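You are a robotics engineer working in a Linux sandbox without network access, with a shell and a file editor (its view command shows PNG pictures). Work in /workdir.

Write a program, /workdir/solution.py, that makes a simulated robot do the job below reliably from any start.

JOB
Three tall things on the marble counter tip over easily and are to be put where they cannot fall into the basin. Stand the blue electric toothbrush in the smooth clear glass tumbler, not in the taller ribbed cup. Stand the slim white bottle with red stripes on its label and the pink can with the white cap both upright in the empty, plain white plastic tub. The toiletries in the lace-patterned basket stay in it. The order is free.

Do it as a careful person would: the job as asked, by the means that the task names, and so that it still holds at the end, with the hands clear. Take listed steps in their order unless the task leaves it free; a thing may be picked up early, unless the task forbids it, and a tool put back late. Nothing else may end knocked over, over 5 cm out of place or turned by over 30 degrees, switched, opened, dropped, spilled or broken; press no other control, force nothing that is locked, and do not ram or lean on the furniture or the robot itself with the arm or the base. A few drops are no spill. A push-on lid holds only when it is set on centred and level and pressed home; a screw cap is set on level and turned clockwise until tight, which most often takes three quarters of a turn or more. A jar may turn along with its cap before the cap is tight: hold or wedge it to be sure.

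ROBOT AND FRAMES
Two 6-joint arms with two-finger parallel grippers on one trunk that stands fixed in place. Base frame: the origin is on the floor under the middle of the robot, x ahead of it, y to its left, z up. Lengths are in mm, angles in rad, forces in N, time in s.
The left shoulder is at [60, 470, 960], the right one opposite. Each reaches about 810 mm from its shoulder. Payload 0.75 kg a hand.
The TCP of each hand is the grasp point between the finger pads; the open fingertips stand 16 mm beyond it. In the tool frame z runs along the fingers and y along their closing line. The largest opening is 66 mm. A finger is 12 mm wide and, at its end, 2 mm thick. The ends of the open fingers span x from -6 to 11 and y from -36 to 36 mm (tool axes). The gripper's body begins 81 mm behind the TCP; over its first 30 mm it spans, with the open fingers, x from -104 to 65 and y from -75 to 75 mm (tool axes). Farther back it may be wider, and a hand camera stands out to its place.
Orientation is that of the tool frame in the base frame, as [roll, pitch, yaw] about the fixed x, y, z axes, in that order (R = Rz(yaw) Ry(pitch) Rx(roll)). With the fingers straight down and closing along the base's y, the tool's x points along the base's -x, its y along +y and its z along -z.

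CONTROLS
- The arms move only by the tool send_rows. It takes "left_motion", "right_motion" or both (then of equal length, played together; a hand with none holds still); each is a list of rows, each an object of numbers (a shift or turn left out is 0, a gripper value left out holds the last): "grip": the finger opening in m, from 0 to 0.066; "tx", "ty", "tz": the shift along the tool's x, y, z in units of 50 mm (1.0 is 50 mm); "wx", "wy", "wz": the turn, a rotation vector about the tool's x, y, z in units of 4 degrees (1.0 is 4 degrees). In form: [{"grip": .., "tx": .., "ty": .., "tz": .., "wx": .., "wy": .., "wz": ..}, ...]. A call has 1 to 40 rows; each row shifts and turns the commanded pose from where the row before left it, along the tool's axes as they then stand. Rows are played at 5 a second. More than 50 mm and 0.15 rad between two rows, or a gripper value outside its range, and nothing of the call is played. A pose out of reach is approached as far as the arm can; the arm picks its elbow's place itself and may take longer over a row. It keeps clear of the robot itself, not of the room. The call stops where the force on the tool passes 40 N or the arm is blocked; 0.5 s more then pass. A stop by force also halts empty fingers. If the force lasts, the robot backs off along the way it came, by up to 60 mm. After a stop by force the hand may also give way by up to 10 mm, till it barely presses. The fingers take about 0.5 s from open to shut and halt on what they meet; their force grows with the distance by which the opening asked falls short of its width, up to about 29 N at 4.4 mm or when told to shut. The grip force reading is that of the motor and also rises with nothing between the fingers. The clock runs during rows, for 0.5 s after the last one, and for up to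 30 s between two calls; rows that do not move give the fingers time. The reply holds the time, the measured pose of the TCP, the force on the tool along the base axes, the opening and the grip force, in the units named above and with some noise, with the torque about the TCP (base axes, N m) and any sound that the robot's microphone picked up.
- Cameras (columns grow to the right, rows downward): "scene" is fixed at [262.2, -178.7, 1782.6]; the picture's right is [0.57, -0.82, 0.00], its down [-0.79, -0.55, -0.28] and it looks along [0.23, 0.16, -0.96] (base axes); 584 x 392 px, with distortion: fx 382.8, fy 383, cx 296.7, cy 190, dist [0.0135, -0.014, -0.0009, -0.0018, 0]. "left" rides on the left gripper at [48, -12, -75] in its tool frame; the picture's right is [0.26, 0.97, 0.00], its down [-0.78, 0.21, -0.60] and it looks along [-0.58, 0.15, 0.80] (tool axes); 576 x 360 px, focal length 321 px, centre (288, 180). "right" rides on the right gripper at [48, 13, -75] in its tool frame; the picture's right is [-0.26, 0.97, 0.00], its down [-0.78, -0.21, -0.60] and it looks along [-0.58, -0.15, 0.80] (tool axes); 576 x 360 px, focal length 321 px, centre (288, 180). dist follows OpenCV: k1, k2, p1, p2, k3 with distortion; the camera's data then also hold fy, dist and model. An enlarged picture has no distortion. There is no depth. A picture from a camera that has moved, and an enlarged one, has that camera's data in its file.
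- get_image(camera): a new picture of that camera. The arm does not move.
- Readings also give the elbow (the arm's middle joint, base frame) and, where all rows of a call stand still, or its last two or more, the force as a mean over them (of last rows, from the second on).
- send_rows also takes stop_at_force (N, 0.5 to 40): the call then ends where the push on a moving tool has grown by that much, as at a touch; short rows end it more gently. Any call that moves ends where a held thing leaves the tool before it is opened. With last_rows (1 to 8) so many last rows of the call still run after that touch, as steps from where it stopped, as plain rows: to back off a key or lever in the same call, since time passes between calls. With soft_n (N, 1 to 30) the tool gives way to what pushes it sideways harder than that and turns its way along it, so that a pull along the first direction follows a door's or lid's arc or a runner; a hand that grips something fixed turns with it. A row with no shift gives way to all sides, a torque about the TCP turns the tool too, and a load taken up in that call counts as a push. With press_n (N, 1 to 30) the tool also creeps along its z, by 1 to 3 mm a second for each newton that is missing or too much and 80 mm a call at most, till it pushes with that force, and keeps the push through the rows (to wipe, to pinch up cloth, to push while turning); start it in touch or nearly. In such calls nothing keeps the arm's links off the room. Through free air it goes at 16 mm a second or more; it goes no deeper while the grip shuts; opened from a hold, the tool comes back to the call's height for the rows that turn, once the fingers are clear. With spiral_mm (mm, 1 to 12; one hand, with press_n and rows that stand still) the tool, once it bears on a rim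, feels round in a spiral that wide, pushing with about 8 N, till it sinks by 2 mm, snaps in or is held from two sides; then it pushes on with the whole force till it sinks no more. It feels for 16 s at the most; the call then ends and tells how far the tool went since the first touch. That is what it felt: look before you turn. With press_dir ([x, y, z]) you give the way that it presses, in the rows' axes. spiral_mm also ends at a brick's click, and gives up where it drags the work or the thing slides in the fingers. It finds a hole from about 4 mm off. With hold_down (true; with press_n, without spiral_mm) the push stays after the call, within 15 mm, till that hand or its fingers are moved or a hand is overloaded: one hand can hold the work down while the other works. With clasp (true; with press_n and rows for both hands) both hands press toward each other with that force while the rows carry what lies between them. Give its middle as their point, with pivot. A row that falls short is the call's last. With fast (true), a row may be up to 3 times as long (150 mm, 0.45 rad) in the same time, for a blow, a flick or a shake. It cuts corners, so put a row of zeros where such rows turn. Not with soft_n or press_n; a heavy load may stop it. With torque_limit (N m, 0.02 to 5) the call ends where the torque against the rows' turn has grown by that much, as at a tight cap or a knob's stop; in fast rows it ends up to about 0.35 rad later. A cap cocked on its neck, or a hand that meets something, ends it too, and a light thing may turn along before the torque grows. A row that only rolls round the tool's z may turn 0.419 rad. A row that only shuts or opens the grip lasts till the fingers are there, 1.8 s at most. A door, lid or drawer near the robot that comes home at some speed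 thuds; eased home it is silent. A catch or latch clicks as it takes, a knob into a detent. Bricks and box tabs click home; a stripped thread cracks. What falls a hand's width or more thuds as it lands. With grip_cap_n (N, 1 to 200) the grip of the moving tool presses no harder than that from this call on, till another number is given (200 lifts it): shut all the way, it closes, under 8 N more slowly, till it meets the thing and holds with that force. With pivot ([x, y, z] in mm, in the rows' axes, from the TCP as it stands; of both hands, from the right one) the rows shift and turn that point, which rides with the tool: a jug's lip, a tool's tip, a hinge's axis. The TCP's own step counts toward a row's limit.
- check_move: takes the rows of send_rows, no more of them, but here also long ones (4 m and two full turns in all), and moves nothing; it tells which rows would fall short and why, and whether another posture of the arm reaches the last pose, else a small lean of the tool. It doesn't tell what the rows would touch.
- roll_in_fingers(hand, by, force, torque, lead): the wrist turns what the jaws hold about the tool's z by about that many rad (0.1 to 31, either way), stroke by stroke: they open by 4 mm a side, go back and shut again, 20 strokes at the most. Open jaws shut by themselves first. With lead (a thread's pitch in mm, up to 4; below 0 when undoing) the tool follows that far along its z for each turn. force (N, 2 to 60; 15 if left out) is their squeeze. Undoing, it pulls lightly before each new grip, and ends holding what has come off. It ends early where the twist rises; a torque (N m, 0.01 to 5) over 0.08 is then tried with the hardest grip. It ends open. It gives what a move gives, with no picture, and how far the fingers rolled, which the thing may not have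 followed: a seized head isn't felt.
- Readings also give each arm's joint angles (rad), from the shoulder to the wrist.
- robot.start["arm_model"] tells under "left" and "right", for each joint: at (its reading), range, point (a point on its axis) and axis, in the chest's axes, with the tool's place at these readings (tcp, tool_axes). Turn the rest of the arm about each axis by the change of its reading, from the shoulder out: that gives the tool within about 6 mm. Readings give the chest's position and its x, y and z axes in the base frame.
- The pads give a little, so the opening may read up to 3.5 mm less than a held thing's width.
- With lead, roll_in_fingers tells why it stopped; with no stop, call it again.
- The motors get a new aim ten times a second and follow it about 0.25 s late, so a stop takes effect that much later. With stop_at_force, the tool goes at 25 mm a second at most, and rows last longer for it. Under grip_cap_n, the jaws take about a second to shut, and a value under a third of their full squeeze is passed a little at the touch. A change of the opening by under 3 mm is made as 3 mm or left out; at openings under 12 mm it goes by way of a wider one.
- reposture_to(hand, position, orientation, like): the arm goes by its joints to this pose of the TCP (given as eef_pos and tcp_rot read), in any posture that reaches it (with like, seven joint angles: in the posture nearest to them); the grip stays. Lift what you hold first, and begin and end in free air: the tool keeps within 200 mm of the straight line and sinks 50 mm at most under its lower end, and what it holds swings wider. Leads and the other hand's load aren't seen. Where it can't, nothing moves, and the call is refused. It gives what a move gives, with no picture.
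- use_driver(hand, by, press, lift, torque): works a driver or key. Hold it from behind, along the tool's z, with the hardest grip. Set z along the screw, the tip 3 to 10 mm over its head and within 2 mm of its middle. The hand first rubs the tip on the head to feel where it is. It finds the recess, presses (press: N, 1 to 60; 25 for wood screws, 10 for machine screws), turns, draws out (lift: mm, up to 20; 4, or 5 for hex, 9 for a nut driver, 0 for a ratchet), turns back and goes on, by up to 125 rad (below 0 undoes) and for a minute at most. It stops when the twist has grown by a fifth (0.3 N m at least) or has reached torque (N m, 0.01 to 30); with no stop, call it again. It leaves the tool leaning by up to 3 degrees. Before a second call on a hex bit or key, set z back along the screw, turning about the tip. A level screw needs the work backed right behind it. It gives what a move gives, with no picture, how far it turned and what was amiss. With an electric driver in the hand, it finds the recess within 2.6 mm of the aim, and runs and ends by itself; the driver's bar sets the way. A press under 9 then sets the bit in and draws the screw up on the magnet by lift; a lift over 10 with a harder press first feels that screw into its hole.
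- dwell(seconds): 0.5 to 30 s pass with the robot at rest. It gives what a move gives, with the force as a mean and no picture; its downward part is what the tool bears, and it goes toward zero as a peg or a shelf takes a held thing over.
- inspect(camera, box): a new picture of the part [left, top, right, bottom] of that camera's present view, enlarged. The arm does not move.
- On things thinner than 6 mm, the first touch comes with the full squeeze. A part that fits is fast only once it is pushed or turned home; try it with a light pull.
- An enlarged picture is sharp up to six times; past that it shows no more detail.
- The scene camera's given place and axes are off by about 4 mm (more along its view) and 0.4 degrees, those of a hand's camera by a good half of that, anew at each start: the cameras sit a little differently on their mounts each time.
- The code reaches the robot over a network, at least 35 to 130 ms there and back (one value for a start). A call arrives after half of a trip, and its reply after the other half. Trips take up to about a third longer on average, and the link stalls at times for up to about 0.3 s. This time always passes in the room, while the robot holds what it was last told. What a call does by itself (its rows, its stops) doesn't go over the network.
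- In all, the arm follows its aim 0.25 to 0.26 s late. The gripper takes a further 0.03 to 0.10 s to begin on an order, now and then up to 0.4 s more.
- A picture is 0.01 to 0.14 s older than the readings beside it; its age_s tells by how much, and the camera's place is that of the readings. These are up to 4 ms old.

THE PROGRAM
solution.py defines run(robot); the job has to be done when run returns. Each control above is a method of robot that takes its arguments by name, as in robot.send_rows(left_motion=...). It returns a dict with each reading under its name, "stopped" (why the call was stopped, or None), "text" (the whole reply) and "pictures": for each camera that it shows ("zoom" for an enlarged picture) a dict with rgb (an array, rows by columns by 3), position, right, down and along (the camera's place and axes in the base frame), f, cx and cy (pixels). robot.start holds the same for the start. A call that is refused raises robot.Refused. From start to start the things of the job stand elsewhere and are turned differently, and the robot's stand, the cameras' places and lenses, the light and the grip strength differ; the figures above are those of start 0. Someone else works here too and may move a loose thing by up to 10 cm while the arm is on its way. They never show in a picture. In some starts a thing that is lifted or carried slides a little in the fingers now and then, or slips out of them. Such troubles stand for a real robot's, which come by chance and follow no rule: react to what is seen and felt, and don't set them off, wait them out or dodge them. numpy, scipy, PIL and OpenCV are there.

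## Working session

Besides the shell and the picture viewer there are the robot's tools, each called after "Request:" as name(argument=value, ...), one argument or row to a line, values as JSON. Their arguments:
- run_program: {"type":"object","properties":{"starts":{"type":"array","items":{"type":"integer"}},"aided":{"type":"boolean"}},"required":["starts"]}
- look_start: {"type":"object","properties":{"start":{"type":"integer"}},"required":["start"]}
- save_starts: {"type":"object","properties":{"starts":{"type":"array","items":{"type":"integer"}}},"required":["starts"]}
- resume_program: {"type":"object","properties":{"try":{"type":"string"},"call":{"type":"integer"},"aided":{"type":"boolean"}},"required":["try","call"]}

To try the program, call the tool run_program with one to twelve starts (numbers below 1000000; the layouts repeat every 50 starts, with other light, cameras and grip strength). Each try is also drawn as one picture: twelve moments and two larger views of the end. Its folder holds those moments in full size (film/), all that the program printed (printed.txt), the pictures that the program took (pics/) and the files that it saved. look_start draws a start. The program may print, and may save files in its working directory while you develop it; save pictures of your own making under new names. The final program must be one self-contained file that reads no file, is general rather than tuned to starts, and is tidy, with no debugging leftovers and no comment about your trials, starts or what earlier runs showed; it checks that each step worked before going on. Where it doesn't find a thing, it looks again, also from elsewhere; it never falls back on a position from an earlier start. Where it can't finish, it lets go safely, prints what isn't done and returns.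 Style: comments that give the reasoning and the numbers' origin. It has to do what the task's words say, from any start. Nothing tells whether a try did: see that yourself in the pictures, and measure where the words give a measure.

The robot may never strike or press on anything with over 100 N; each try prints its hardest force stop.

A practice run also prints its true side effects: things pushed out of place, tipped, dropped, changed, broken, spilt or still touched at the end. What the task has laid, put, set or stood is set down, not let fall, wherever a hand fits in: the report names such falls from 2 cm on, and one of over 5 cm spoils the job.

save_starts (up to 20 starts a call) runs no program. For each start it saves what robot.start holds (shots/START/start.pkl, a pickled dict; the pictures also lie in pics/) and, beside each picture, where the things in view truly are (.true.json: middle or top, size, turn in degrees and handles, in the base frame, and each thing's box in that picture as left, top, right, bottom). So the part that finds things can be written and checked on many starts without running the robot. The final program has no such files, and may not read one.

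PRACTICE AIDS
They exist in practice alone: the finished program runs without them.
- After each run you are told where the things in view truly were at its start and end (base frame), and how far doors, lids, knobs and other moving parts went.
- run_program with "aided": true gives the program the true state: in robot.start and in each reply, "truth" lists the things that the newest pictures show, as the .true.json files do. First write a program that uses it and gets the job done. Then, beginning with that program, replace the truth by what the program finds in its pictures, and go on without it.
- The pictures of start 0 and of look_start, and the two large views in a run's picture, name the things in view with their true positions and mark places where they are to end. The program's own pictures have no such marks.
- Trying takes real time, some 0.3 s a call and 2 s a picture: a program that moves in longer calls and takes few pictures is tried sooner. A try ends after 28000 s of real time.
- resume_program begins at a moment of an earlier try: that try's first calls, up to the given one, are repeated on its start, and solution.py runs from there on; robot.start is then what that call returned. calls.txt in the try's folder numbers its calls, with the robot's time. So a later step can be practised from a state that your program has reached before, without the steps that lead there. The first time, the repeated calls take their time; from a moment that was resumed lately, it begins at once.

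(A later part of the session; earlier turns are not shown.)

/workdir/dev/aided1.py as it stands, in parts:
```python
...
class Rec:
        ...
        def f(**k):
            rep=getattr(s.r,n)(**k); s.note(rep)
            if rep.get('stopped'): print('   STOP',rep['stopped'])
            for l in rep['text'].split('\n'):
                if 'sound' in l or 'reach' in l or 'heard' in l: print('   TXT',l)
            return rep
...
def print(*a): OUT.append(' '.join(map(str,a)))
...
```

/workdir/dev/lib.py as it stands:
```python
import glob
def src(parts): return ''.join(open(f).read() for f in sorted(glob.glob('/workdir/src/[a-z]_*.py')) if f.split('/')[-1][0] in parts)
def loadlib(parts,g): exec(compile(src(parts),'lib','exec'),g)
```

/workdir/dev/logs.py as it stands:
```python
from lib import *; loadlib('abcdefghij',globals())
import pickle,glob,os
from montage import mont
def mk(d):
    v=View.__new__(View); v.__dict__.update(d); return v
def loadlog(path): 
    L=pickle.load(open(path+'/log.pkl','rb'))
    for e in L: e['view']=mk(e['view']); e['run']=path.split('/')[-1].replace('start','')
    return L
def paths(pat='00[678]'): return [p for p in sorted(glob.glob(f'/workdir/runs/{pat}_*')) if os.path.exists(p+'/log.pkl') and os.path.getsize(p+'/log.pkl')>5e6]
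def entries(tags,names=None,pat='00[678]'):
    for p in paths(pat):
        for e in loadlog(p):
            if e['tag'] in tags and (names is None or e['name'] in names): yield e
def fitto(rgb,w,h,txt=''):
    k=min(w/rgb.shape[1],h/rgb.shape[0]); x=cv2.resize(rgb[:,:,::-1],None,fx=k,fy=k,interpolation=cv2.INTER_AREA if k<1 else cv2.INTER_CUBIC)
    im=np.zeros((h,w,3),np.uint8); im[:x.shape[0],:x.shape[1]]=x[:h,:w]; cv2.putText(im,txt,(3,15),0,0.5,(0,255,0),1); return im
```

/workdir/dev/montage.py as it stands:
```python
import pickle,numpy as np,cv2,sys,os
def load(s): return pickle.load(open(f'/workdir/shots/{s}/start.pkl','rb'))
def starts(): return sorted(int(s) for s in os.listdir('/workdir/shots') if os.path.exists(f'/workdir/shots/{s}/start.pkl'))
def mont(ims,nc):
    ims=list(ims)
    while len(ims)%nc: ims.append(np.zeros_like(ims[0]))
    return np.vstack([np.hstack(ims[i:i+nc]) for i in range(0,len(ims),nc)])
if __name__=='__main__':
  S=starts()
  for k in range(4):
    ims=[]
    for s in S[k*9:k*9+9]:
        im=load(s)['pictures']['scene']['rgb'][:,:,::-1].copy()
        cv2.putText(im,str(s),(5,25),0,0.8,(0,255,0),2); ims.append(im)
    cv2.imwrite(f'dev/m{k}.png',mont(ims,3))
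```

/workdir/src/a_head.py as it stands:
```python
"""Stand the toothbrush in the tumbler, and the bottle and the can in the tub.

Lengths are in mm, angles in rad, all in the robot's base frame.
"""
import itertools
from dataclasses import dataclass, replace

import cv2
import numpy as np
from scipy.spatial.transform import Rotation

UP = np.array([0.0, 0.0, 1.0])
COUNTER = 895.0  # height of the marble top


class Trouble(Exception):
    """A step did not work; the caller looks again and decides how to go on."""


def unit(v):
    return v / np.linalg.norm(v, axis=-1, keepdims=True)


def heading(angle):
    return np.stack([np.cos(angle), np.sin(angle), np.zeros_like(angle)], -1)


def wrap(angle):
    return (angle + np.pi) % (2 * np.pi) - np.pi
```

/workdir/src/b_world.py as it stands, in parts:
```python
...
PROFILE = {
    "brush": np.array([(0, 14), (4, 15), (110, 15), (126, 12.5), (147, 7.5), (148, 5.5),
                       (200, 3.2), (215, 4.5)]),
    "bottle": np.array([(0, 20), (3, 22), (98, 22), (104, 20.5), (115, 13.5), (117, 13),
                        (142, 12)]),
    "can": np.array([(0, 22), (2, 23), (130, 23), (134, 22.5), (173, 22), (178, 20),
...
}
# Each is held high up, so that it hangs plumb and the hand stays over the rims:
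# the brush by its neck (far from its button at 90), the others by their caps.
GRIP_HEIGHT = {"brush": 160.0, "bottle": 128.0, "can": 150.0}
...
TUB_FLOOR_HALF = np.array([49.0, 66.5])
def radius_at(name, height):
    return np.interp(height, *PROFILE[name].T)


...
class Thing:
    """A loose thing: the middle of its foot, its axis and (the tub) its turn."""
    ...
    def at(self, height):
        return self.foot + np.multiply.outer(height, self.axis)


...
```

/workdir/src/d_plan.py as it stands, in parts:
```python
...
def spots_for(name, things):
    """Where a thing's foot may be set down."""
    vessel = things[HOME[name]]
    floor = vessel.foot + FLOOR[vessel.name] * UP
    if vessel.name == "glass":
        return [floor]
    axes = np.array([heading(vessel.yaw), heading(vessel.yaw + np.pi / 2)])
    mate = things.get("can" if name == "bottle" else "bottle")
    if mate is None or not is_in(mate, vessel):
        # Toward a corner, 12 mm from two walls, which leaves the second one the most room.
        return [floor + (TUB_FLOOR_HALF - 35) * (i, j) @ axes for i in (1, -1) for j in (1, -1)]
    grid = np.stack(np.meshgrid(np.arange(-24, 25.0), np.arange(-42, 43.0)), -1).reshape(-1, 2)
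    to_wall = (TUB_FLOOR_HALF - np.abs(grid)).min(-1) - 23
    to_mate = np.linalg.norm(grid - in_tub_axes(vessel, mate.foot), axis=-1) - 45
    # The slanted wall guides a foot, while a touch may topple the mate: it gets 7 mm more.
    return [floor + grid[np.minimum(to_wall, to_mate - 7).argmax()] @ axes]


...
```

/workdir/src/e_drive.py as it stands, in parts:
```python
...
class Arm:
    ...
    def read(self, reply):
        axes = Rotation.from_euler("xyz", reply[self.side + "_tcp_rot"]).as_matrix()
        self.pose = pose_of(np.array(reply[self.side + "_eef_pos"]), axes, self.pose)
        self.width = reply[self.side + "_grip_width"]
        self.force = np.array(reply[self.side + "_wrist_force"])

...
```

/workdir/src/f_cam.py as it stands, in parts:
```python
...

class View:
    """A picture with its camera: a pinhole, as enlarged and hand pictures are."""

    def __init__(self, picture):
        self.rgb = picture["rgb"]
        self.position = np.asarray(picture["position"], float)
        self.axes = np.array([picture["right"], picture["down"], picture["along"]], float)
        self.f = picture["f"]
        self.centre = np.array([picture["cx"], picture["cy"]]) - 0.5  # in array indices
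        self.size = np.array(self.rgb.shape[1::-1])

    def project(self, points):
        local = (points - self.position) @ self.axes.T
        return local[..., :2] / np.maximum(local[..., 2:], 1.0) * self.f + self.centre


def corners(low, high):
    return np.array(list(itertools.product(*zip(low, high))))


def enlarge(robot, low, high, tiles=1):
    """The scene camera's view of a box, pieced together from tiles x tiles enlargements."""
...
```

View /workdir/dev/o.png

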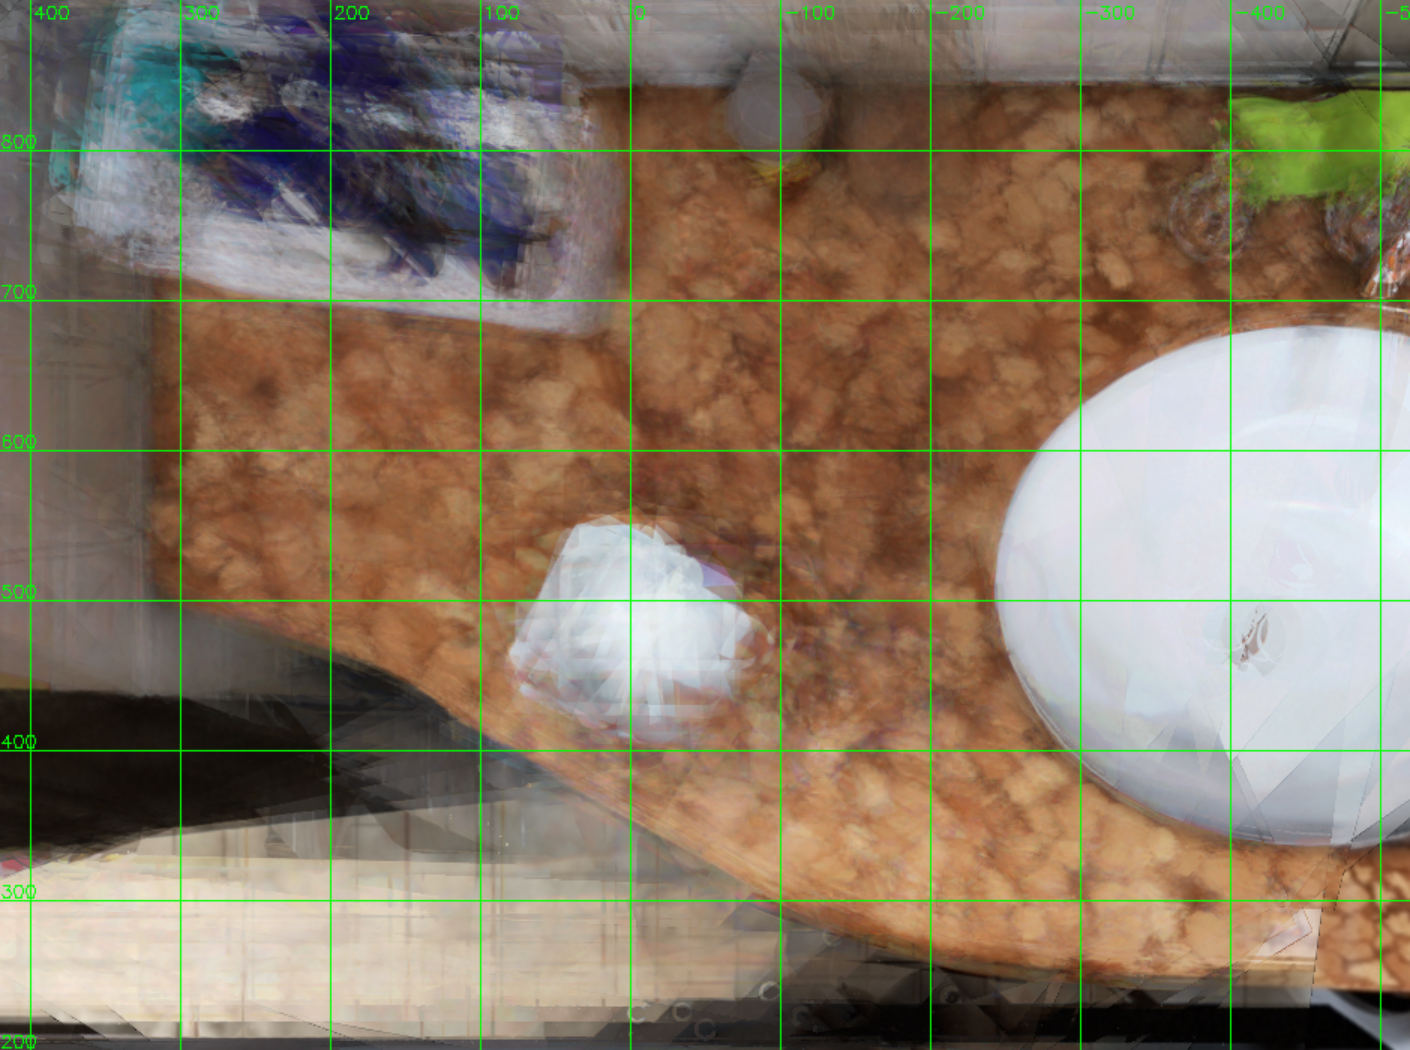

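```bash
cd /workdir; python - <<'E'
p='/workdir/src/a_head.py'; s=open(p).read()
s=s.replace("from dataclasses import dataclass, replace\n","from dataclasses import dataclass, replace\nfrom functools import cached_property, lru_cache\n")
s=s.replace('''def wrap(angle):''','''def ramp(value, low, high):
    return np.clip((value - low) / (high - low), 0, 1)


def grid(*ranges):
    """All combinations of the values, one to a row."""
    return np.stack(np.meshgrid(*ranges, indexing="ij"), -1).reshape(-1, len(ranges)).astype(float)


def wrap(angle):''')
open(p,'w').write(s)
p='/workdir/src/d_plan.py'; s=open(p).read()
s=s.replace('''    grid = np.stack(np.meshgrid(np.arange(-24, 25.0), np.arange(-42, 43.0)), -1).reshape(-1, 2)
    to_wall = (TUB_FLOOR_HALF - np.abs(grid)).min(-1) - 23
    to_mate = np.linalg.norm(grid - in''','''    places = grid(range(-26, 27), range(-44, 45))
    to_wall = (TUB_FLOOR_HALF - np.abs(places)).min(-1) - 23
    to_mate = np.linalg.norm(places - in''').replace('floor + grid[','floor + places[')
open(p,'w').write(s)
p='/workdir/src/f_cam.py'; s=open(p).read()
s=s.replace('''

def corners(low, high):
    return np.array(list(itertools.product(*zip(low, high))))
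''','''
    @cached_property
    def colours(self):
        """How much each pixel is of each colour, from 0 to 1.

        The logarithms of red and blue over green do not depend on the light's
        strength. They are about (0, 0) for white, (0.35, -0.35) for the marble,
        (0.9, 0) for the can and (-0.6, 0.45) for the brush; casts move them by 0.07.
        """
        image = np.log(cv2.GaussianBlur(self.rgb.astype(np.float32), (0, 0), 1.0) + 8)
        red, blue = image[..., 0] - image[..., 1], image[..., 2] - image[..., 1]
        lit = ramp(image.max(-1), 3.5, 4.2)  # the robot is darker than all the things
        return {"marble": ramp(red - blue, 0.25, 0.45) * ramp(-blue, 0.08, 0.18) * lit,
                "white": ramp(np.hypot(red, blue), 0.42, 0.22) * lit,
                "pink": ramp(red + blue, 0.2, 0.4) * ramp(red, 0.1, 0.25),
                "blue": ramp(blue - red, 0.3, 0.6)}

    @cached_property
    def edges(self):
        """Each pixel's edge as (cos, sin) of its normal's doubled angle.

        It is 1 long on the crest of any clear edge, faint or strong, so that a white
        cap before grey tiles counts as much as a black finger does.
        """
        image = cv2.GaussianBlur(np.log(self.rgb.astype(np.float32) + 12), (0, 0), 0.8)
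        gy, gx = np.gradient(image, axis=(0, 1))
        xx, yy, xy = (gx * gx).mean(-1), (gy * gy).mean(-1), (gx * gy).mean(-1)
        crest = cv2.dilate(xx + yy, np.ones((5, 5))) + GRAIN ** 2
        return np.dstack([xx - yy, 2 * xy]) / crest[..., None]

    def blurred_edges(self, blur):
        """The edges, widened for a rough search; their crests stay 1 high."""
        return cv2.GaussianBlur(self.edges, (0, 0), blur) * np.float32(np.hypot(1, blur))


def sample(image, pixels):
    """The image at pixels of shape (n, m, 2); 0 outside of it."""
    return cv2.remap(image, pixels.astype(np.float32), None, cv2.INTER_LINEAR)
''')
s=s.replace('corners(low, high)','grid(*zip(low, high))')
s=s.replace('''class View:''','''GRAIN = 0.02  # a change of log brightness per pixel that grain and soft shade stay under


class View:''')
s=s.replace('''        local = (points - self.position) @ self.axes.T
        return local[..., :2] / np.maximum(local[..., 2:], 1.0) * self.f + self.centre''','''        local = (points - self.position) @ self.axes.T
        return local[..., :2] / np.maximum(local[..., 2:], 1.0) * self.f + self.centre''')
open(p,'w').write(s)
E
cat > src/g_fit.py <<'E'
# ---------------------------------------------------------------------------
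# Fitting shapes to a picture. A shape is drawn for many guesses at once, as
# strokes, which should lie on edges, and patches, which should show a colour.
# ---------------------------------------------------------------------------

class Lathe:
    """How a round thing looks. Angles round its axis count from the camera's side."""

    def __init__(self, name):
        profile = PROFILE[name]
        knots = np.vstack([(0, 0), profile, (profile[-1, 0], 0)]).astype(float)
        sides = np.diff(knots, axis=0)
        self.knots = knots[:-1]
        self.normals = unit(sides[:, ::-1] * [-1, 1]) + [0, 1e-9]  # (along, outward)
        # Either half of the outline climbs each band of the profile at the angle where
        # that turns away from the camera, and runs round the knots from band to band.
        # A stroke's end is (height, radius, band, other band, share of the other's angle).
        strokes, patches = [], []
        for band, (knot, side) in enumerate(zip(knots, sides)):
            length = np.linalg.norm(side)
            turn = self.normals[band - 1, 1] * self.normals[band, 0] - self.normals[band - 1, 0] * self.normals[band, 1]
            if band and turn > 0:
                cuts = np.linspace(0, 1, 2 + int(knot[1] / 4 * min(1, 2 * turn)))
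                strokes += [[(*knot, band - 1, band, t) for t in pair] for pair in zip(cuts, cuts[1:])]
            if side[0] > 0:
                cuts = np.linspace(0, 1, 2 + int(length / 7))
                strokes += [[(*(knot + t * side), band, band, 0) for t in pair]
                            for pair in zip(cuts, cuts[1:])]
            count = 1 + int(length / 18)
            for t in (np.arange(count) + 0.5) / count if band else ():
                height, radius = knot + t * side
                colour = next(c for top, c in PAINT[name] if height <= top)
                if colour:
                    patches += [(height, radius, band, share, length / count, COLOURS.index(colour))
                                for share in (-0.7, -0.24, 0.24, 0.7)]
        for height in SEAMS[name]:
            # The angle of band 0, the foot's underside, stands for 0 here.
            band = np.searchsorted(profile[:, 0], height)
            cuts = np.linspace(0, 1, 6)
            strokes += [[(height, radius_at(name, height), 0, band, t) for t in pair]
                        for pair in zip(cuts, cuts[1:])]
        self.stroke_table, self.patch_table = np.array(strokes), np.array(patches)

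    def seen_from(self, eye, foot, axis):
        """The things' own axes, the eye in them, and the angle where each band turns away."""
        along = ((eye - foot) * axis).sum(-1, keepdims=True)
        toward = eye - foot - along * axis
        apart = np.linalg.norm(toward, axis=-1, keepdims=True) + 1e-6
        frame = np.stack([axis, toward / apart, np.cross(axis, toward) / apart], 1)
        slope = self.normals[:, 0] / self.normals[:, 1]
        limits = np.arccos(np.clip((self.knots[:, 1] - slope * (along - self.knots[:, 0])) / apart, -1, 1))
        limits[:, 0] = 0
        return frame, along, apart, limits

    @staticmethod
    def points(foot, frame, height, radius, angle):
        local = np.stack([np.broadcast_to(height, angle.shape), radius * np.cos(angle),
                          radius * np.sin(angle)], -1)
        return foot[:, None] + local @ frame

    def strokes(self, eye, foot, axis):
        frame, _, _, limits = self.seen_from(eye, foot, axis)
        height, radius, first, second, share = self.stroke_table.reshape(-1, 5).T
        angle = limits[:, first.astype(int)] * (1 - share) + limits[:, second.astype(int)] * share
        real = ((first != second) | ((angle > 0) & (angle < np.pi)))[:, ::2]
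        ends = np.hstack([self.points(foot, frame, height, radius, s * angle) for s in (1, -1)])
        return ends[:, ::2], ends[:, 1::2], np.hstack([real, real])

    def patches(self, eye, foot, axis):
        frame, along, apart, limits = self.seen_from(eye, foot, axis)
        height, radius, band, share, length, colour = self.patch_table.T
        limit, normal = limits[:, band.astype(int)], self.normals[band.astype(int)]
        angle = limit * share
        facing = normal[:, 0] * (along - height) + normal[:, 1] * (apart * np.cos(angle) - radius)
        area = np.maximum(facing, 0) * length * radius * limit
        return self.points(foot, frame, height, radius, angle), area, colour.astype(int)


LATHES = {name: Lathe(name) for name in PROFILE}


def edge_match(view, edges, starts, ends, weight=1.0):
    """The share of the strokes' length that lies on edges of their direction.

    The last channel of edges tells what is in sight; the rest does not count.
    Also gives the share that is in sight.
    """
    a, b = view.project(starts), view.project(ends)
    dx, dy = np.moveaxis(b - a, -1, 0)
    length = np.hypot(dx, dy) + 1e-6
    found = sample(edges, (a + b) / 2)
    agreed = ((dy * dy - dx * dx) * found[..., 0] - 2 * dx * dy * found[..., 1]) / length ** 2
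    length = length * weight
    seen = (length * found[..., 2]).sum(-1)
    matched = (length * found[..., 2] * np.minimum(agreed, 1)).sum(-1)
    # The 60 pixels keep a short piece from winning by chance.
    return matched / (seen + 60), seen / length.sum(-1)


def colour_match(view, evidence, points, area, colour):
    """The mean, over what is in sight of the patches, of the evidence for their colours."""
    found = sample(evidence, view.project(points))
    area = area / area.sum(-1, keepdims=True) * found[..., -1]
    return (area * found[:, np.arange(len(colour)), colour]).sum(-1) / (area.sum(-1) + 0.03)


def in_parts(score, guesses):
    return np.concatenate([score(guesses[i:i + 2000]) for i in range(0, len(guesses), 2000)])


def best_apart(guesses, scores, apart, count):
    """The best guesses, each differing from all better ones by more than apart."""
    order = np.argsort(-scores)[:4000]
    picks = []
    while len(order) and len(picks) < count:
        picks.append(guesses[order[0]])
        order = order[(np.abs(guesses[order] - picks[-1]) > apart).any(-1)]
    return np.array(picks)


def climb(score, guesses, spread, rounds=6):
    """Improves each guess by random tries in a narrowing range; gives them best first."""
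    rng = np.random.default_rng(0)
    for k in range(rounds):
        noise = rng.standard_normal((len(guesses), 48, len(spread))) * spread * 0.72 ** k
        noise[:, 0] = 0
        tries = guesses[:, None] + noise
        scores = score(tries.reshape(-1, len(spread))).reshape(len(guesses), -1)
        guesses, best = tries[np.arange(len(guesses)), scores.argmax(-1)], scores.max(-1)
    order = np.argsort(-best)
    return guesses[order], best[order]
E
python - <<'E'
p='/workdir/src/b_world.py'; s=open(p).read()
s=s.replace('''# Each is held high up''','''# Their colours as (up to this height, colour); the can's bare foot mirrors the marble.
COLOURS = ("white", "pink", "blue")
PAINT = {"brush": ((147, "blue"), (215, "white")), "bottle": ((142, "white"),),
         "can": ((35, None), (128, "pink"), (133, None), (180, "white"))}
SEAMS = {"brush": (147,), "bottle": (116,), "can": (127, 133)}  # lines that run round them
# Each is held high up''')
open(p,'w').write(s)
E
cat > src/h_hand.py <<'E'
# ---------------------------------------------------------------------------
# Seeing a thing between the fingers
# ---------------------------------------------------------------------------

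def locate_close(view, guess, reach, lean):
    """Fits a thing near to a guess in a hand's picture; gives it and the fit's quality.

    reach is how far to search sideways, along the thing and away from the camera.
    The result is as the arm's readings have it, so that their errors cancel.
    """
    lathe, height = LATHES[guess.name], GRIP_HEIGHT[guess.name]
    centre = guess.at(height)
    away = unit(centre - view.position)
    sideways = unit(np.cross(guess.axis, away))
    moves = np.array([sideways, guess.axis, away])
    leans = np.array([sideways, np.cross(sideways, guess.axis)])
    seen = np.ones(view.rgb.shape[:2], np.float32)
    colours = view.colours
    evidence = np.dstack([colours[c] for c in COLOURS] + [seen])

    def place(g):
        axis = unit(guess.axis + g[:, 3:] @ leans)
        return centre + g[:, :3] @ moves - height * axis, axis

    def scorer(blur):
        edges = np.dstack([view.blurred_edges(blur), seen])

        def score(g):
            foot, axis = place(g)
            return (edge_match(view, edges, *lathe.strokes(view.position, foot, axis))[0]
                    + 0.3 * colour_match(view, evidence, *lathe.patches(view.position, foot, axis))
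                    - 0.02 * ((g / [*reach, lean, lean / 2]) ** 2).sum(-1))
        return score

    steps = np.array([3, 3, 10, 0.06, 0.03])
    guesses = grid(*[step * np.arange(-int(r / step), int(r / step) + 1)
                     for r, step in zip([*reach, lean, 0], steps)])
    rough = scorer(3.0)
    guesses = best_apart(guesses, in_parts(rough, guesses), 1.5 * steps, 10)
    guesses, _ = climb(rough, guesses, steps / 2, 4)
    guesses, scores = climb(scorer(0.8), guesses, steps / 4, 8)
    foot, axis = place(guesses[:1])
    return Thing(guess.name, foot[0], axis[0]), scores[0]
E
cat > dev/thand.py <<'E'
from logs import *
import time,sys
def overlay(v,t,im=None,col=(0,255,0)):
    im=v.rgb.copy() if im is None else im
    a,b,w=LATHES[t.name].strokes(v.position,t.foot[None],t.axis[None])
    for p,q,k in zip(v.project(a[0]),v.project(b[0]),w[0]):
        if k and abs(p).max()<5000: cv2.line(im,tuple((p*8).astype(int)),tuple((q*8).astype(int)),col,1,cv2.LINE_AA,3)
    return im
if __name__=='__main__':
    n=sys.argv[1]; ims=[]; res=[]
    for e in entries(['pre','mid','at'],[n]):
        T=e['truth'][n]; g=Thing(n,np.array([*T['centre'][:2],895.]),UP); t0=time.time()
        t,q=locate_close(e['view'],g,(33,15,25),0.12); y=e['poses'][e['side']][3]; B=np.array([heading(y),heading(y+np.pi/2),UP])
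        d=B@(t.at(GRIP_HEIGHT[n])-g.at(GRIP_HEIGHT[n])); l=np.degrees(B@t.axis)[:2]
        print(('\n'+e['run'].ljust(7)) if e['tag']=='pre' else '|','q%.2f'%q,'%4.0f%4.0f%4.0f'%tuple(d),' l%5.1f%5.1f'%tuple(l),end='')
        res.append((e['tag'],e['run'],e['view'],t,q))
        if e['tag']=='pre': ims.append(fitto(np.ascontiguousarray(overlay(e['view'],t)[::-1,::-1][100:,130:450]),320,260,e['run']))
    print(time.time()-t0)
    cv2.imwrite(f'h_{n}.png',mont(ims[:20],5))
E
cd dev; python thand.py can > /tmp/a & python thand.py bottle > /tmp/b; wait; python thand.py brush > /tmp/c; cat /tmp/a /tmp/b /tmp/c
```

```text
006_0   q0.64    5   0   2  l  0.4 -2.3| q0.68   19   1  -5  l -0.5 -2.6| q0.67    6   3   1  l -1.0  0.5
007_1   q0.69    7   9   0  l -0.4  2.8| q0.74    5  10   2  l  0.0  2.7| q0.71    9  11   0  l -0.5  2.7
007_18  q0.69   16   5   1  l -0.4  3.7| q0.72   21  -1   4  l -1.7  2.4| q0.70   13  -1   4  l  1.2  1.8
007_18  q0.68   15   5   1  l -0.8  3.5| q0.74   10   2   3  l  0.6  2.3| q0.72    9   4   4  l  0.3  3.9
007_3   q0.64   13   1   5  l  0.9  4.4| q0.70   12   0   6  l  1.0  1.0| q0.69    7   1   4  l  0.7  1.2
007_4   q0.69    7  -3   2  l  0.8  2.8| q0.75   14  -9   3  l  0.9 -0.4| q0.72    2  -3   2  l  2.4  1.7
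007_5   q0.58   21  16   0  l -0.7 -1.1| q0.66    8  14   4  l -1.4  0.5| q0.63   -0  10   6  l -0.9  1.9
007_6   q0.75    3   2   1  l  0.4 -0.4| q0.73   12   1  -0  l -0.7 -0.6| q0.73    8   1   2  l -0.8 -0.5
007_6   q0.67   15   7  -1  l -1.2 -0.9| q0.77    4   5   1  l -1.5 -0.4| q0.73   10   2   2  l -0.2 -1.5
008_10  q0.66    1 -11  -9  l -0.5 -1.2| q0.69   22 -18  -2  l -0.5 -2.4| q0.71   12 -11  -1  l  0.6 -1.8
008_11  q0.64   11   5   3  l -0.6  1.2| q0.69   15  -2   3  l -0.1 -0.2| q0.68    4   1   2  l  0.8  1.5
008_12  q0.68    5  14   2  l  1.0  1.7| q0.67    3   8   3  l -0.5 -2.2| q0.75    6   9   3  l  1.0 -1.5
008_13  q0.73   24   1   2  l -0.4  0.0| q0.75   18   1   4  l -0.4 -0.3| q0.75   10   0   6  l -1.3  0.2
008_14  q0.69   13  19 -15  l -0.1  2.9| q0.67   13  18 -12  l  1.3  3.2| q0.67    6  12 -10  l -1.3  2.3
008_15  q0.67    9   3   7  l -1.2 -0.9| q0.68    5   3   8  l -1.3 -0.7| q0.72    1   3   7  l  1.1 -2.3
008_17  q0.70   -5 -17  -4  l -0.9 -2.2| q0.66   18 -25  -5  l -0.9 -2.5| q0.71    5 -15  -2  l  2.0 -1.1
008_2   q0.64    1 -19   9  l  0.5  1.5| q0.68    5 -16   7  l  1.0  4.1| q0.72   -0 -14  10  l -1.5  4.4
008_7   q0.68   21 -21   5  l -1.3 -1.6| q0.68   29 -10   3  l -0.3 -1.6| q0.74   -2 -13   4  l  0.6 -0.6
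008_8   q0.69   -3  -3  -0  l  0.4  3.1| q0.77   -0  -2   2  l  0.7  2.9| q0.74   -4   1   5  l  0.1  2.0
008_9   q0.74    8  21  -9  l  1.8  4.3| q0.68   20  19  -8  l  1.7  4.4| q0.60   40  12  -1  l  0.9  5.0
008_9   q0.75    9  22  -9  l  0.5  4.1| q0.67   29  18  -9  l  1.8  4.4| q0.69   22  12  -3  l  2.1  2.40.3943026065826416

006_0   q0.56    7  -6  -3  l  2.2 -2.2| q0.52   -6  -7   2  l  0.0 -0.0| q0.50    1  -4  -6  l  0.3 -2.4
007_1   q0.60    1 -10   6  l -1.6 -1.8| q0.51  -25 -15   3  l  0.8 -3.4| q0.59   -1  -8   3  l  0.7 -1.7
007_18  q0.66    4   2  -4  l -0.1 -2.8| q0.69    4   3  -3  l  0.2 -3.0| q0.59   10   5  -2  l  1.6 -1.2
007_3   q0.60   -6 -19  10  l -0.3  0.1| q0.67   -6 -17   8  l  0.1 -0.2| q0.56    0 -15   6  l -1.6  1.3
007_4   q0.73   -3  -3  -0  l  0.9 -3.8| q0.70   -3  -3  -0  l  0.1 -4.1| q0.64   -2  -2  -0  l  1.1 -3.6
007_5   q0.67  -15 -12  -4  l  0.1  0.3| q0.68  -15 -10  -3  l  0.1 -0.5| q0.63  -16  -7  -2  l  2.7 -1.1
007_6   q0.77   -1  -1   8  l -1.3  0.3| q0.77   -3  -1   7  l  0.1  0.3| q0.64   -2  -0   6  l -0.4  0.3
008_10  q0.72   -1   2 -11  l  1.2 -0.2| q0.73    0   2 -10  l  2.3 -0.4| q0.69    1   3  -8  l  0.6 -0.9
008_11  q0.68   -1  -1  -3  l  1.7  1.0| q0.74   -1  -0  -2  l  1.1  0.6| q0.66    1  -1  -2  l  2.4 -0.2
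008_12  q0.58   -1   8  -9  l -0.8  0.0| q0.61   -1   8  -7  l  1.2 -0.0| q0.64   -0   7  -5  l  0.1 -0.5
008_13  q0.74    1   3  -1  l  1.4  0.7| q0.67    4   2  -2  l -0.9  1.2| q0.64    2   1  -3  l  0.8  0.8
008_14  q0.64  -10 -23  10  l -0.8 -1.2| q0.60   -8 -22   7  l -0.5 -1.5| q0.50   -2 -18   4  l -0.0  1.6
008_15  q0.71   -1  -6  14  l  0.4  2.2| q0.73   -1  -7  12  l -0.6  1.8| q0.67    3  -8   8  l  0.5 -0.1
008_17  q0.55   11  20 -12  l -0.6  1.9| q0.59    8  19 -10  l  0.3  3.6| q0.65   10  17  -7  l -0.9  4.6
008_2   q0.71   -4 -17   7  l -0.3  3.1| q0.76   -4 -17   5  l  0.8  3.2| q0.69   -3 -16   4  l -1.3  3.0
008_7   q0.82   -0 -11   1  l -0.9 -3.3| q0.78   -1 -11  -0  l  0.5 -3.0| q0.64   -2 -11  -4  l  2.2 -2.4
008_8   q0.79    8   8  -3  l  1.2 -0.8| q0.77    8   6  -2  l  1.5 -0.8| q0.74    9   5  -2  l  2.0 -1.1
008_8   q0.75    7   9  -3  l  0.7 -1.1| q0.81    8   8  -3  l  0.2 -1.2| q0.76    8   6  -2  l  0.3 -1.5
008_9   q0.75    3  -1   1  l -0.2 -4.2| q0.72    4  -1   0  l  1.5 -4.3| q0.66    1  -0   2  l -1.6 -3.00.3548550605773926

006_0   q0.76   -3  -0  -2  l  2.2  0.3| q0.76   -3   1  -3  l -0.3  0.5| q0.81   17  -2  -8  l  1.3  1.2
007_1   q0.70    5   2 -15  l  2.1 -0.2| q0.73    8   4 -13  l  0.9  0.5| q0.72   10   4 -13  l  1.9  0.7
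007_18  q0.74   10   2  -5  l  0.2  2.7| q0.78    8   2  -5  l  0.6  2.9| q0.77    8   1  -4  l -1.1  3.2
007_3   q0.66   14   9 -16  l  2.2  2.0| q0.73   15   9 -14  l  0.5  2.2| q0.79   11   7 -11  l  0.0  2.0
007_4   q0.73    3  -3  -5  l -0.3  0.2| q0.71    3  -3  -5  l -0.8  0.3| q0.69   -4  -1  -3  l  0.5 -0.2
007_5   q0.68   -1   2  -2  l  1.6  3.5| q0.70    6   3  -4  l -0.2  4.1| q0.72    1   3  -3  l  0.4  2.4
007_6   q0.72    9   1  -1  l  0.2 -0.5| q0.73   28  -2  -5  l -0.3 -0.3| q0.70   23  -1  -4  l -0.2 -0.9
008_10  q0.68   15  -8   0  l -0.7 -0.8| q0.75   12  -9   1  l  0.5 -1.3| q0.74    9  -9  -1  l  0.8 -1.9
008_11  q0.68    6   5  -4  l -0.2 -0.1| q0.69    3   4  -4  l  1.2 -0.3| q0.69    5   1  -5  l -1.1  0.2
008_12  q0.74   -5  10  -4  l  0.1 -1.2| q0.72   -9   9  -4  l -0.3 -1.8| q0.70   -1   7  -5  l -1.7 -1.4
008_13  q0.64    8   4  -9  l -0.3  1.9| q0.65   20   4 -11  l  0.7  0.8| q0.72    4   4  -6  l  1.0  2.0
008_14  q0.65    6  13 -24  l  1.6  1.7| q0.68   -2  12 -18  l  1.3  0.6| q0.71   11  11 -18  l  0.1  1.2
008_15  q0.77    1   5   2  l -0.4 -1.5| q0.81    3   4   1  l  0.6 -1.5| q0.71    7   2   0  l  0.9 -0.9
008_17  q0.74   -7 -13 -13  l  1.4 -0.6| q0.72   17 -16 -11  l  1.8 -0.2| q0.74   -1 -12  -9  l -0.5 -0.3
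008_2   q0.71   10  -3   2  l  0.0  0.3| q0.76    5  -3   3  l -0.5  0.6| q0.76    2  -4   1  l  2.2 -0.3
008_7   q0.69    2 -20  17  l  0.0 -2.8| q0.71    0 -21  16  l -0.4 -3.0| q0.72    4 -23  12  l  0.4 -2.6
008_8   q0.80  -19  16  -1  l -0.4  1.2| q0.75  -20  14  -2  l -0.6  1.1| q0.71  -12  12  -1  l -1.0  1.6
008_9   q0.76    8  12 -22  l  0.8  3.3| q0.76    5  10 -19  l  0.5  3.6| q0.76    7   8 -15  l  1.2  3.60.326124906539917
```

```bash
cd /workdir/dev; python - <<'E'
from thand import *
ims=[]
for n,runs in (('can',('007_start3','008_start7','008_start12')),('bottle',('007_start6','008_start7','008_start13')),('brush',('007_start4','008_start7','008_start15'))):
  for r in runs:
    e=[e for e in loadlog('/workdir/runs/'+r) if e['name']==n and e['tag']=='mid'][0]
    T=e['truth'][n]; g=Thing(n,np.array([*T['centre'][:2],895.]),UP)
    t,q=locate_close(e['view'],g,(33,15,25),0.12); v=e['view']
    big=mk({**{k:v.__dict__[k] for k in ('position','axes')},'rgb':cv2.resize(v.rgb,None,fx=2,fy=2,interpolation=cv2.INTER_CUBIC),'f':v.f*2,'centre':v.centre*2+.5})
    im=overlay(big,t); c=int(big.project(t.at(GRIP_HEIGHT[n]-10))[0])
    im=im[:520,max(0,c-240):max(0,c-240)+480]
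    ims.append(np.ascontiguousarray(im[::-1,::-1,::-1]))
cv2.imwrite('o.png',mont(ims,3))
E
```

```text
(no output)
```

View /workdir/dev/o.png

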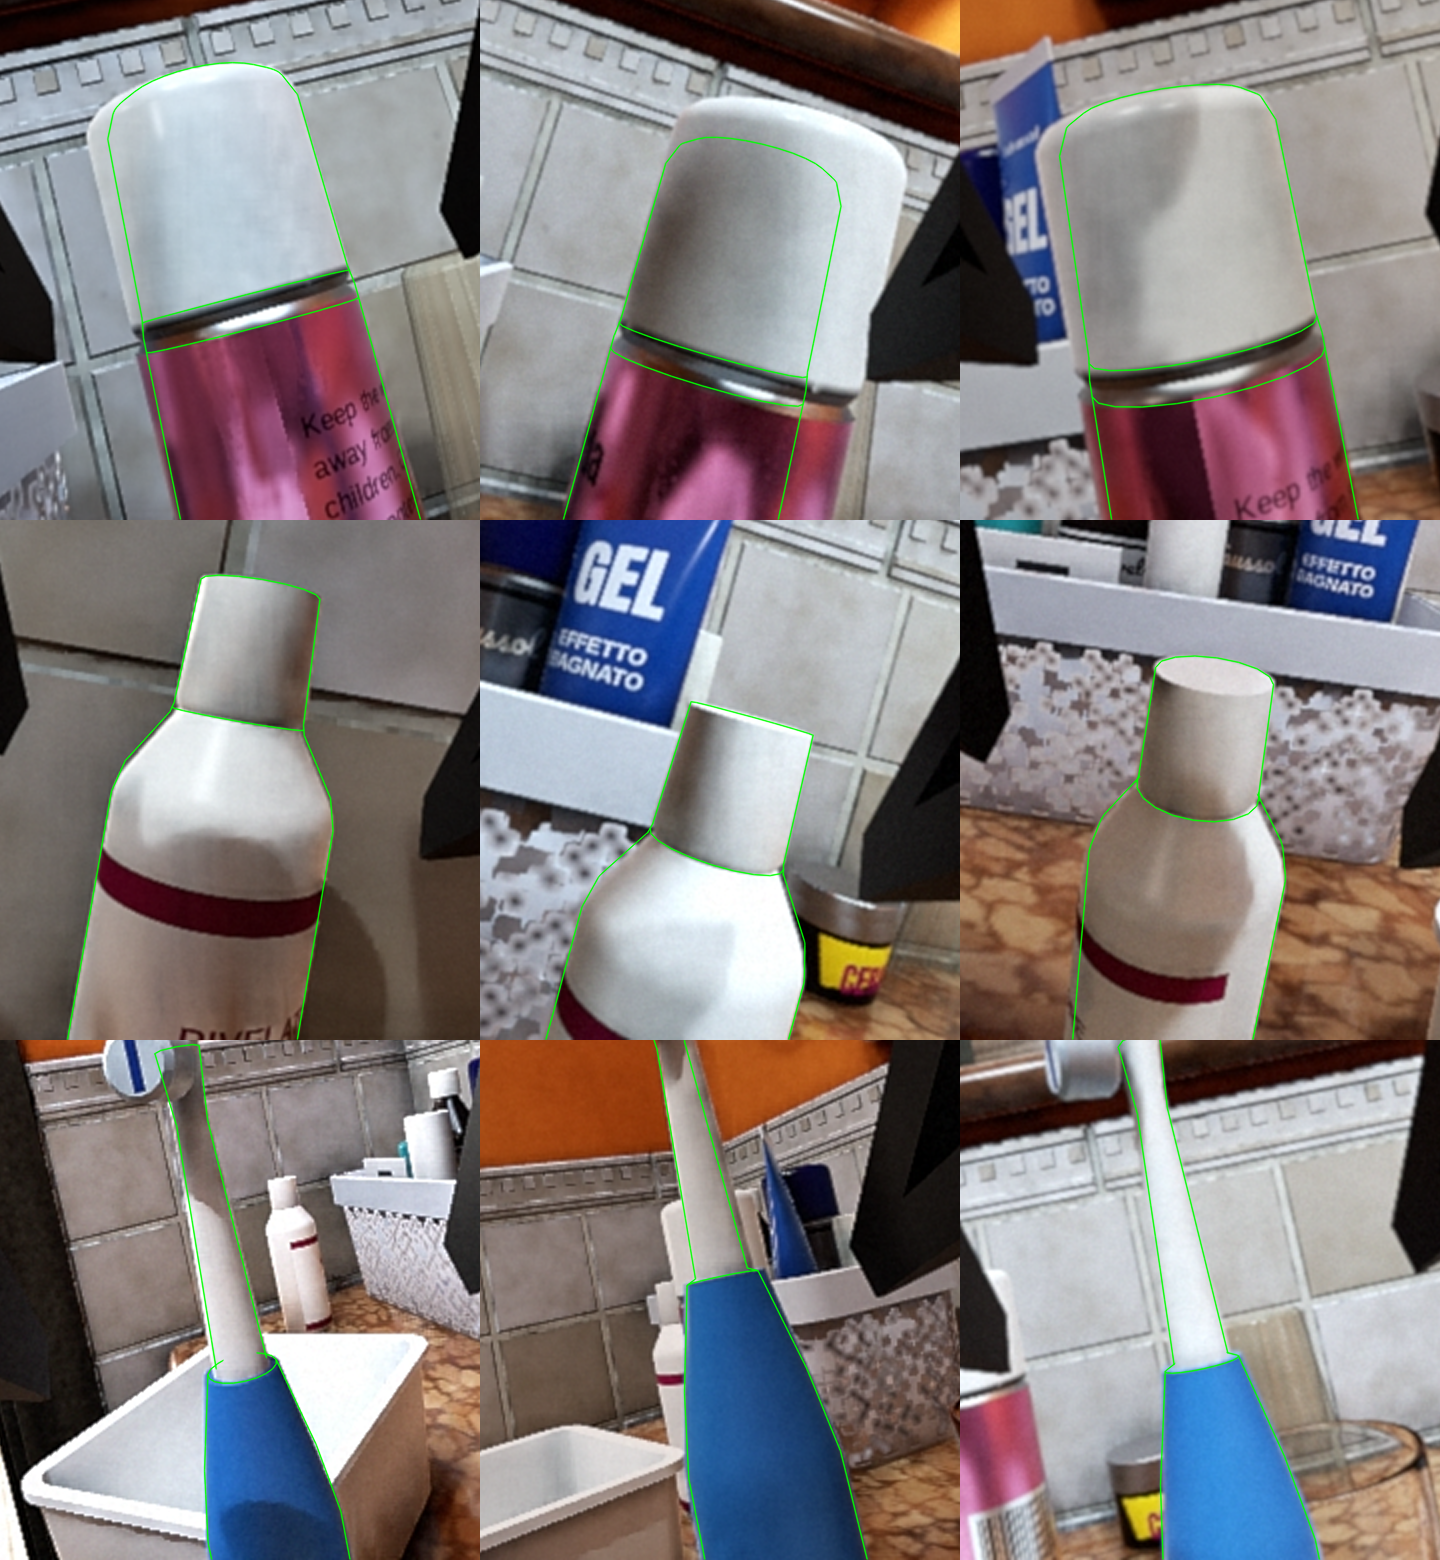

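```bash
cd /workdir/dev; cat > calib.py <<'E'
from thand import *
import logs
n=sys.argv[1]
def setp(x):
    if n=='can':
        s1,s2,r0,r1,c,rb=x
        PROFILE[n]=np.array([(0,22),(2,rb),(s1,rb),(s2,r0),(180-c,r1),(180-0.3*c,r1-0.3*c),(180,r1-c)]); SEAMS[n]=(s1,s2)
        PAINT[n]=((35,None),(s1,'pink'),(s2,None),(180,'white'))
    if n=='bottle':
        h0,h1,r1,h2,r2,r3=x
        PROFILE[n]=np.array([(0,20),(3,22),(h0,22),(h1,r1),(h2,r2),(142,r3)]); SEAMS[n]=(h2,)
    if n=='brush':
        h0,h1,r1,h2,r2,r3,h4,r4,r5=x
        PROFILE[n]=np.array([(0,14),(4,15),(h0,15),(h1,r1),(h2,r2),(h2+.5,r3),(h4,r4),(215,r5)]); SEAMS[n]=(h2,); PAINT[n]=((h2,'blue'),(215,'white'))
    LATHES[n]=Lathe(n)
x=np.array({'can':[132,138,22.3,21.5,5,22.7],'bottle':[98,104,20.5,116,13,12],'brush':[110,126,12.5,147,7.5,5.5,200,3.2,4.5]}[n],float)
st=np.array({'can':[1,1,.3,.3,1,0],'bottle':[2,1,.4,.7,.3,.3],'brush':[4,3,.3,1.,.2,.2,3,.2,.3]}[n])
E=list(entries(['pre','mid'],[n]))[::1][:30]
for e in E:
    v=e['view']; e['ed']=np.dstack([v.blurred_edges(1.0),np.ones(v.rgb.shape[:2],np.float32)])
def fresh():
    for e in E:
        T=e['truth'][n]; e['t']=locate_close(e['view'],Thing(n,np.array([*T['centre'][:2],895.]),UP),(33,15,25),0.12)[0]
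def total(keep=False):
    tot=[]
    for e in E:
        t=e['t']; v=e['view']; c=t.at(GRIP_HEIGHT[n]); aw=unit(c-v.position); sw=unit(np.cross(t.axis,aw)); M=np.array([sw,t.axis,aw]); Ls=np.array([sw,np.cross(sw,t.axis)])
        def pl(g):
            ax=unit(t.axis+g[:,3:]@Ls); return c+g[:,:3]@M-GRIP_HEIGHT[n]*ax,ax
        g,s=climb(lambda g:edge_match(v,e['ed'],*LATHES[n].strokes(v.position,*pl(g)))[0],np.zeros((1,5)),np.array([.4,.5,2,.008,.01]),7)
        tot.append(s[0])
        if keep: f,a=pl(g); e['t']=Thing(n,f[0],a[0])
    return np.mean(tot)
for it in range(6):
    setp(x)
    if it in (0,2): fresh()
    total(True); b=total(True)
    for i in np.nonzero(st)[0]:
        for sg in (1,-1):
            y=x.copy(); y[i]+=sg*st[i]*(1 if it<4 else .5); setp(y); q=total()
            if q>b+1e-3: x=y; total(True); b=total(True); break
        setp(x)
    print(n,it,x.round(2),round(b,3),flush=True)
E
export OMP_NUM_THREADS=1; (python calib.py can; python calib.py bottle) > /tmp/a & python calib.py brush > /tmp/b; wait; cat /tmp/a /tmp/b
```

```text
can 0 [133.  138.   22.3  21.8   4.   22.7] 0.509
can 1 [133.  138.   22.6  22.1   4.   22.7] 0.516
can 2 [133.  138.   22.6  22.4   4.   22.7] 0.533
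can 3 [133.  138.   22.6  22.7   4.   22.7] 0.535
can 4 [133.  138.   22.6  22.7   4.   22.7] 0.536
can 5 [133.  138.   22.6  22.7   4.   22.7] 0.536
bottle 0 [ 98.  103.   20.1 116.   12.7  12. ] 0.446
bottle 1 [100.  103.   20.1 116.   12.7  12.3] 0.452
bottle 2 [100.  103.   20.1 116.   12.7  12.3] 0.447
bottle 3 [100.  103.   20.1 116.   12.7  12.3] 0.448
bottle 4 [ 99.  103.   20.1 116.   12.7  12.3] 0.451
bottle 5 [ 99.   103.    20.1  116.    12.7   12.15] 0.452
brush 0 [110.  123.   12.5 146.    7.5   5.7 200.    3.    4.2] 0.489
brush 1 [110.  123.   12.5 146.    7.5   5.9 200.    3.    3.9] 0.497
brush 2 [110.  123.   12.5 146.    7.3   6.1 200.    3.    3.9] 0.501
brush 3 [106.  123.   12.2 146.    7.3   6.1 200.    2.8   3.9] 0.507
brush 4 [106.  123.   12.2 146.    7.3   6.1 200.    2.8   3.9] 0.508
brush 5 [106.  123.   12.2 146.    7.3   6.1 200.    2.8   3.9] 0.508
```

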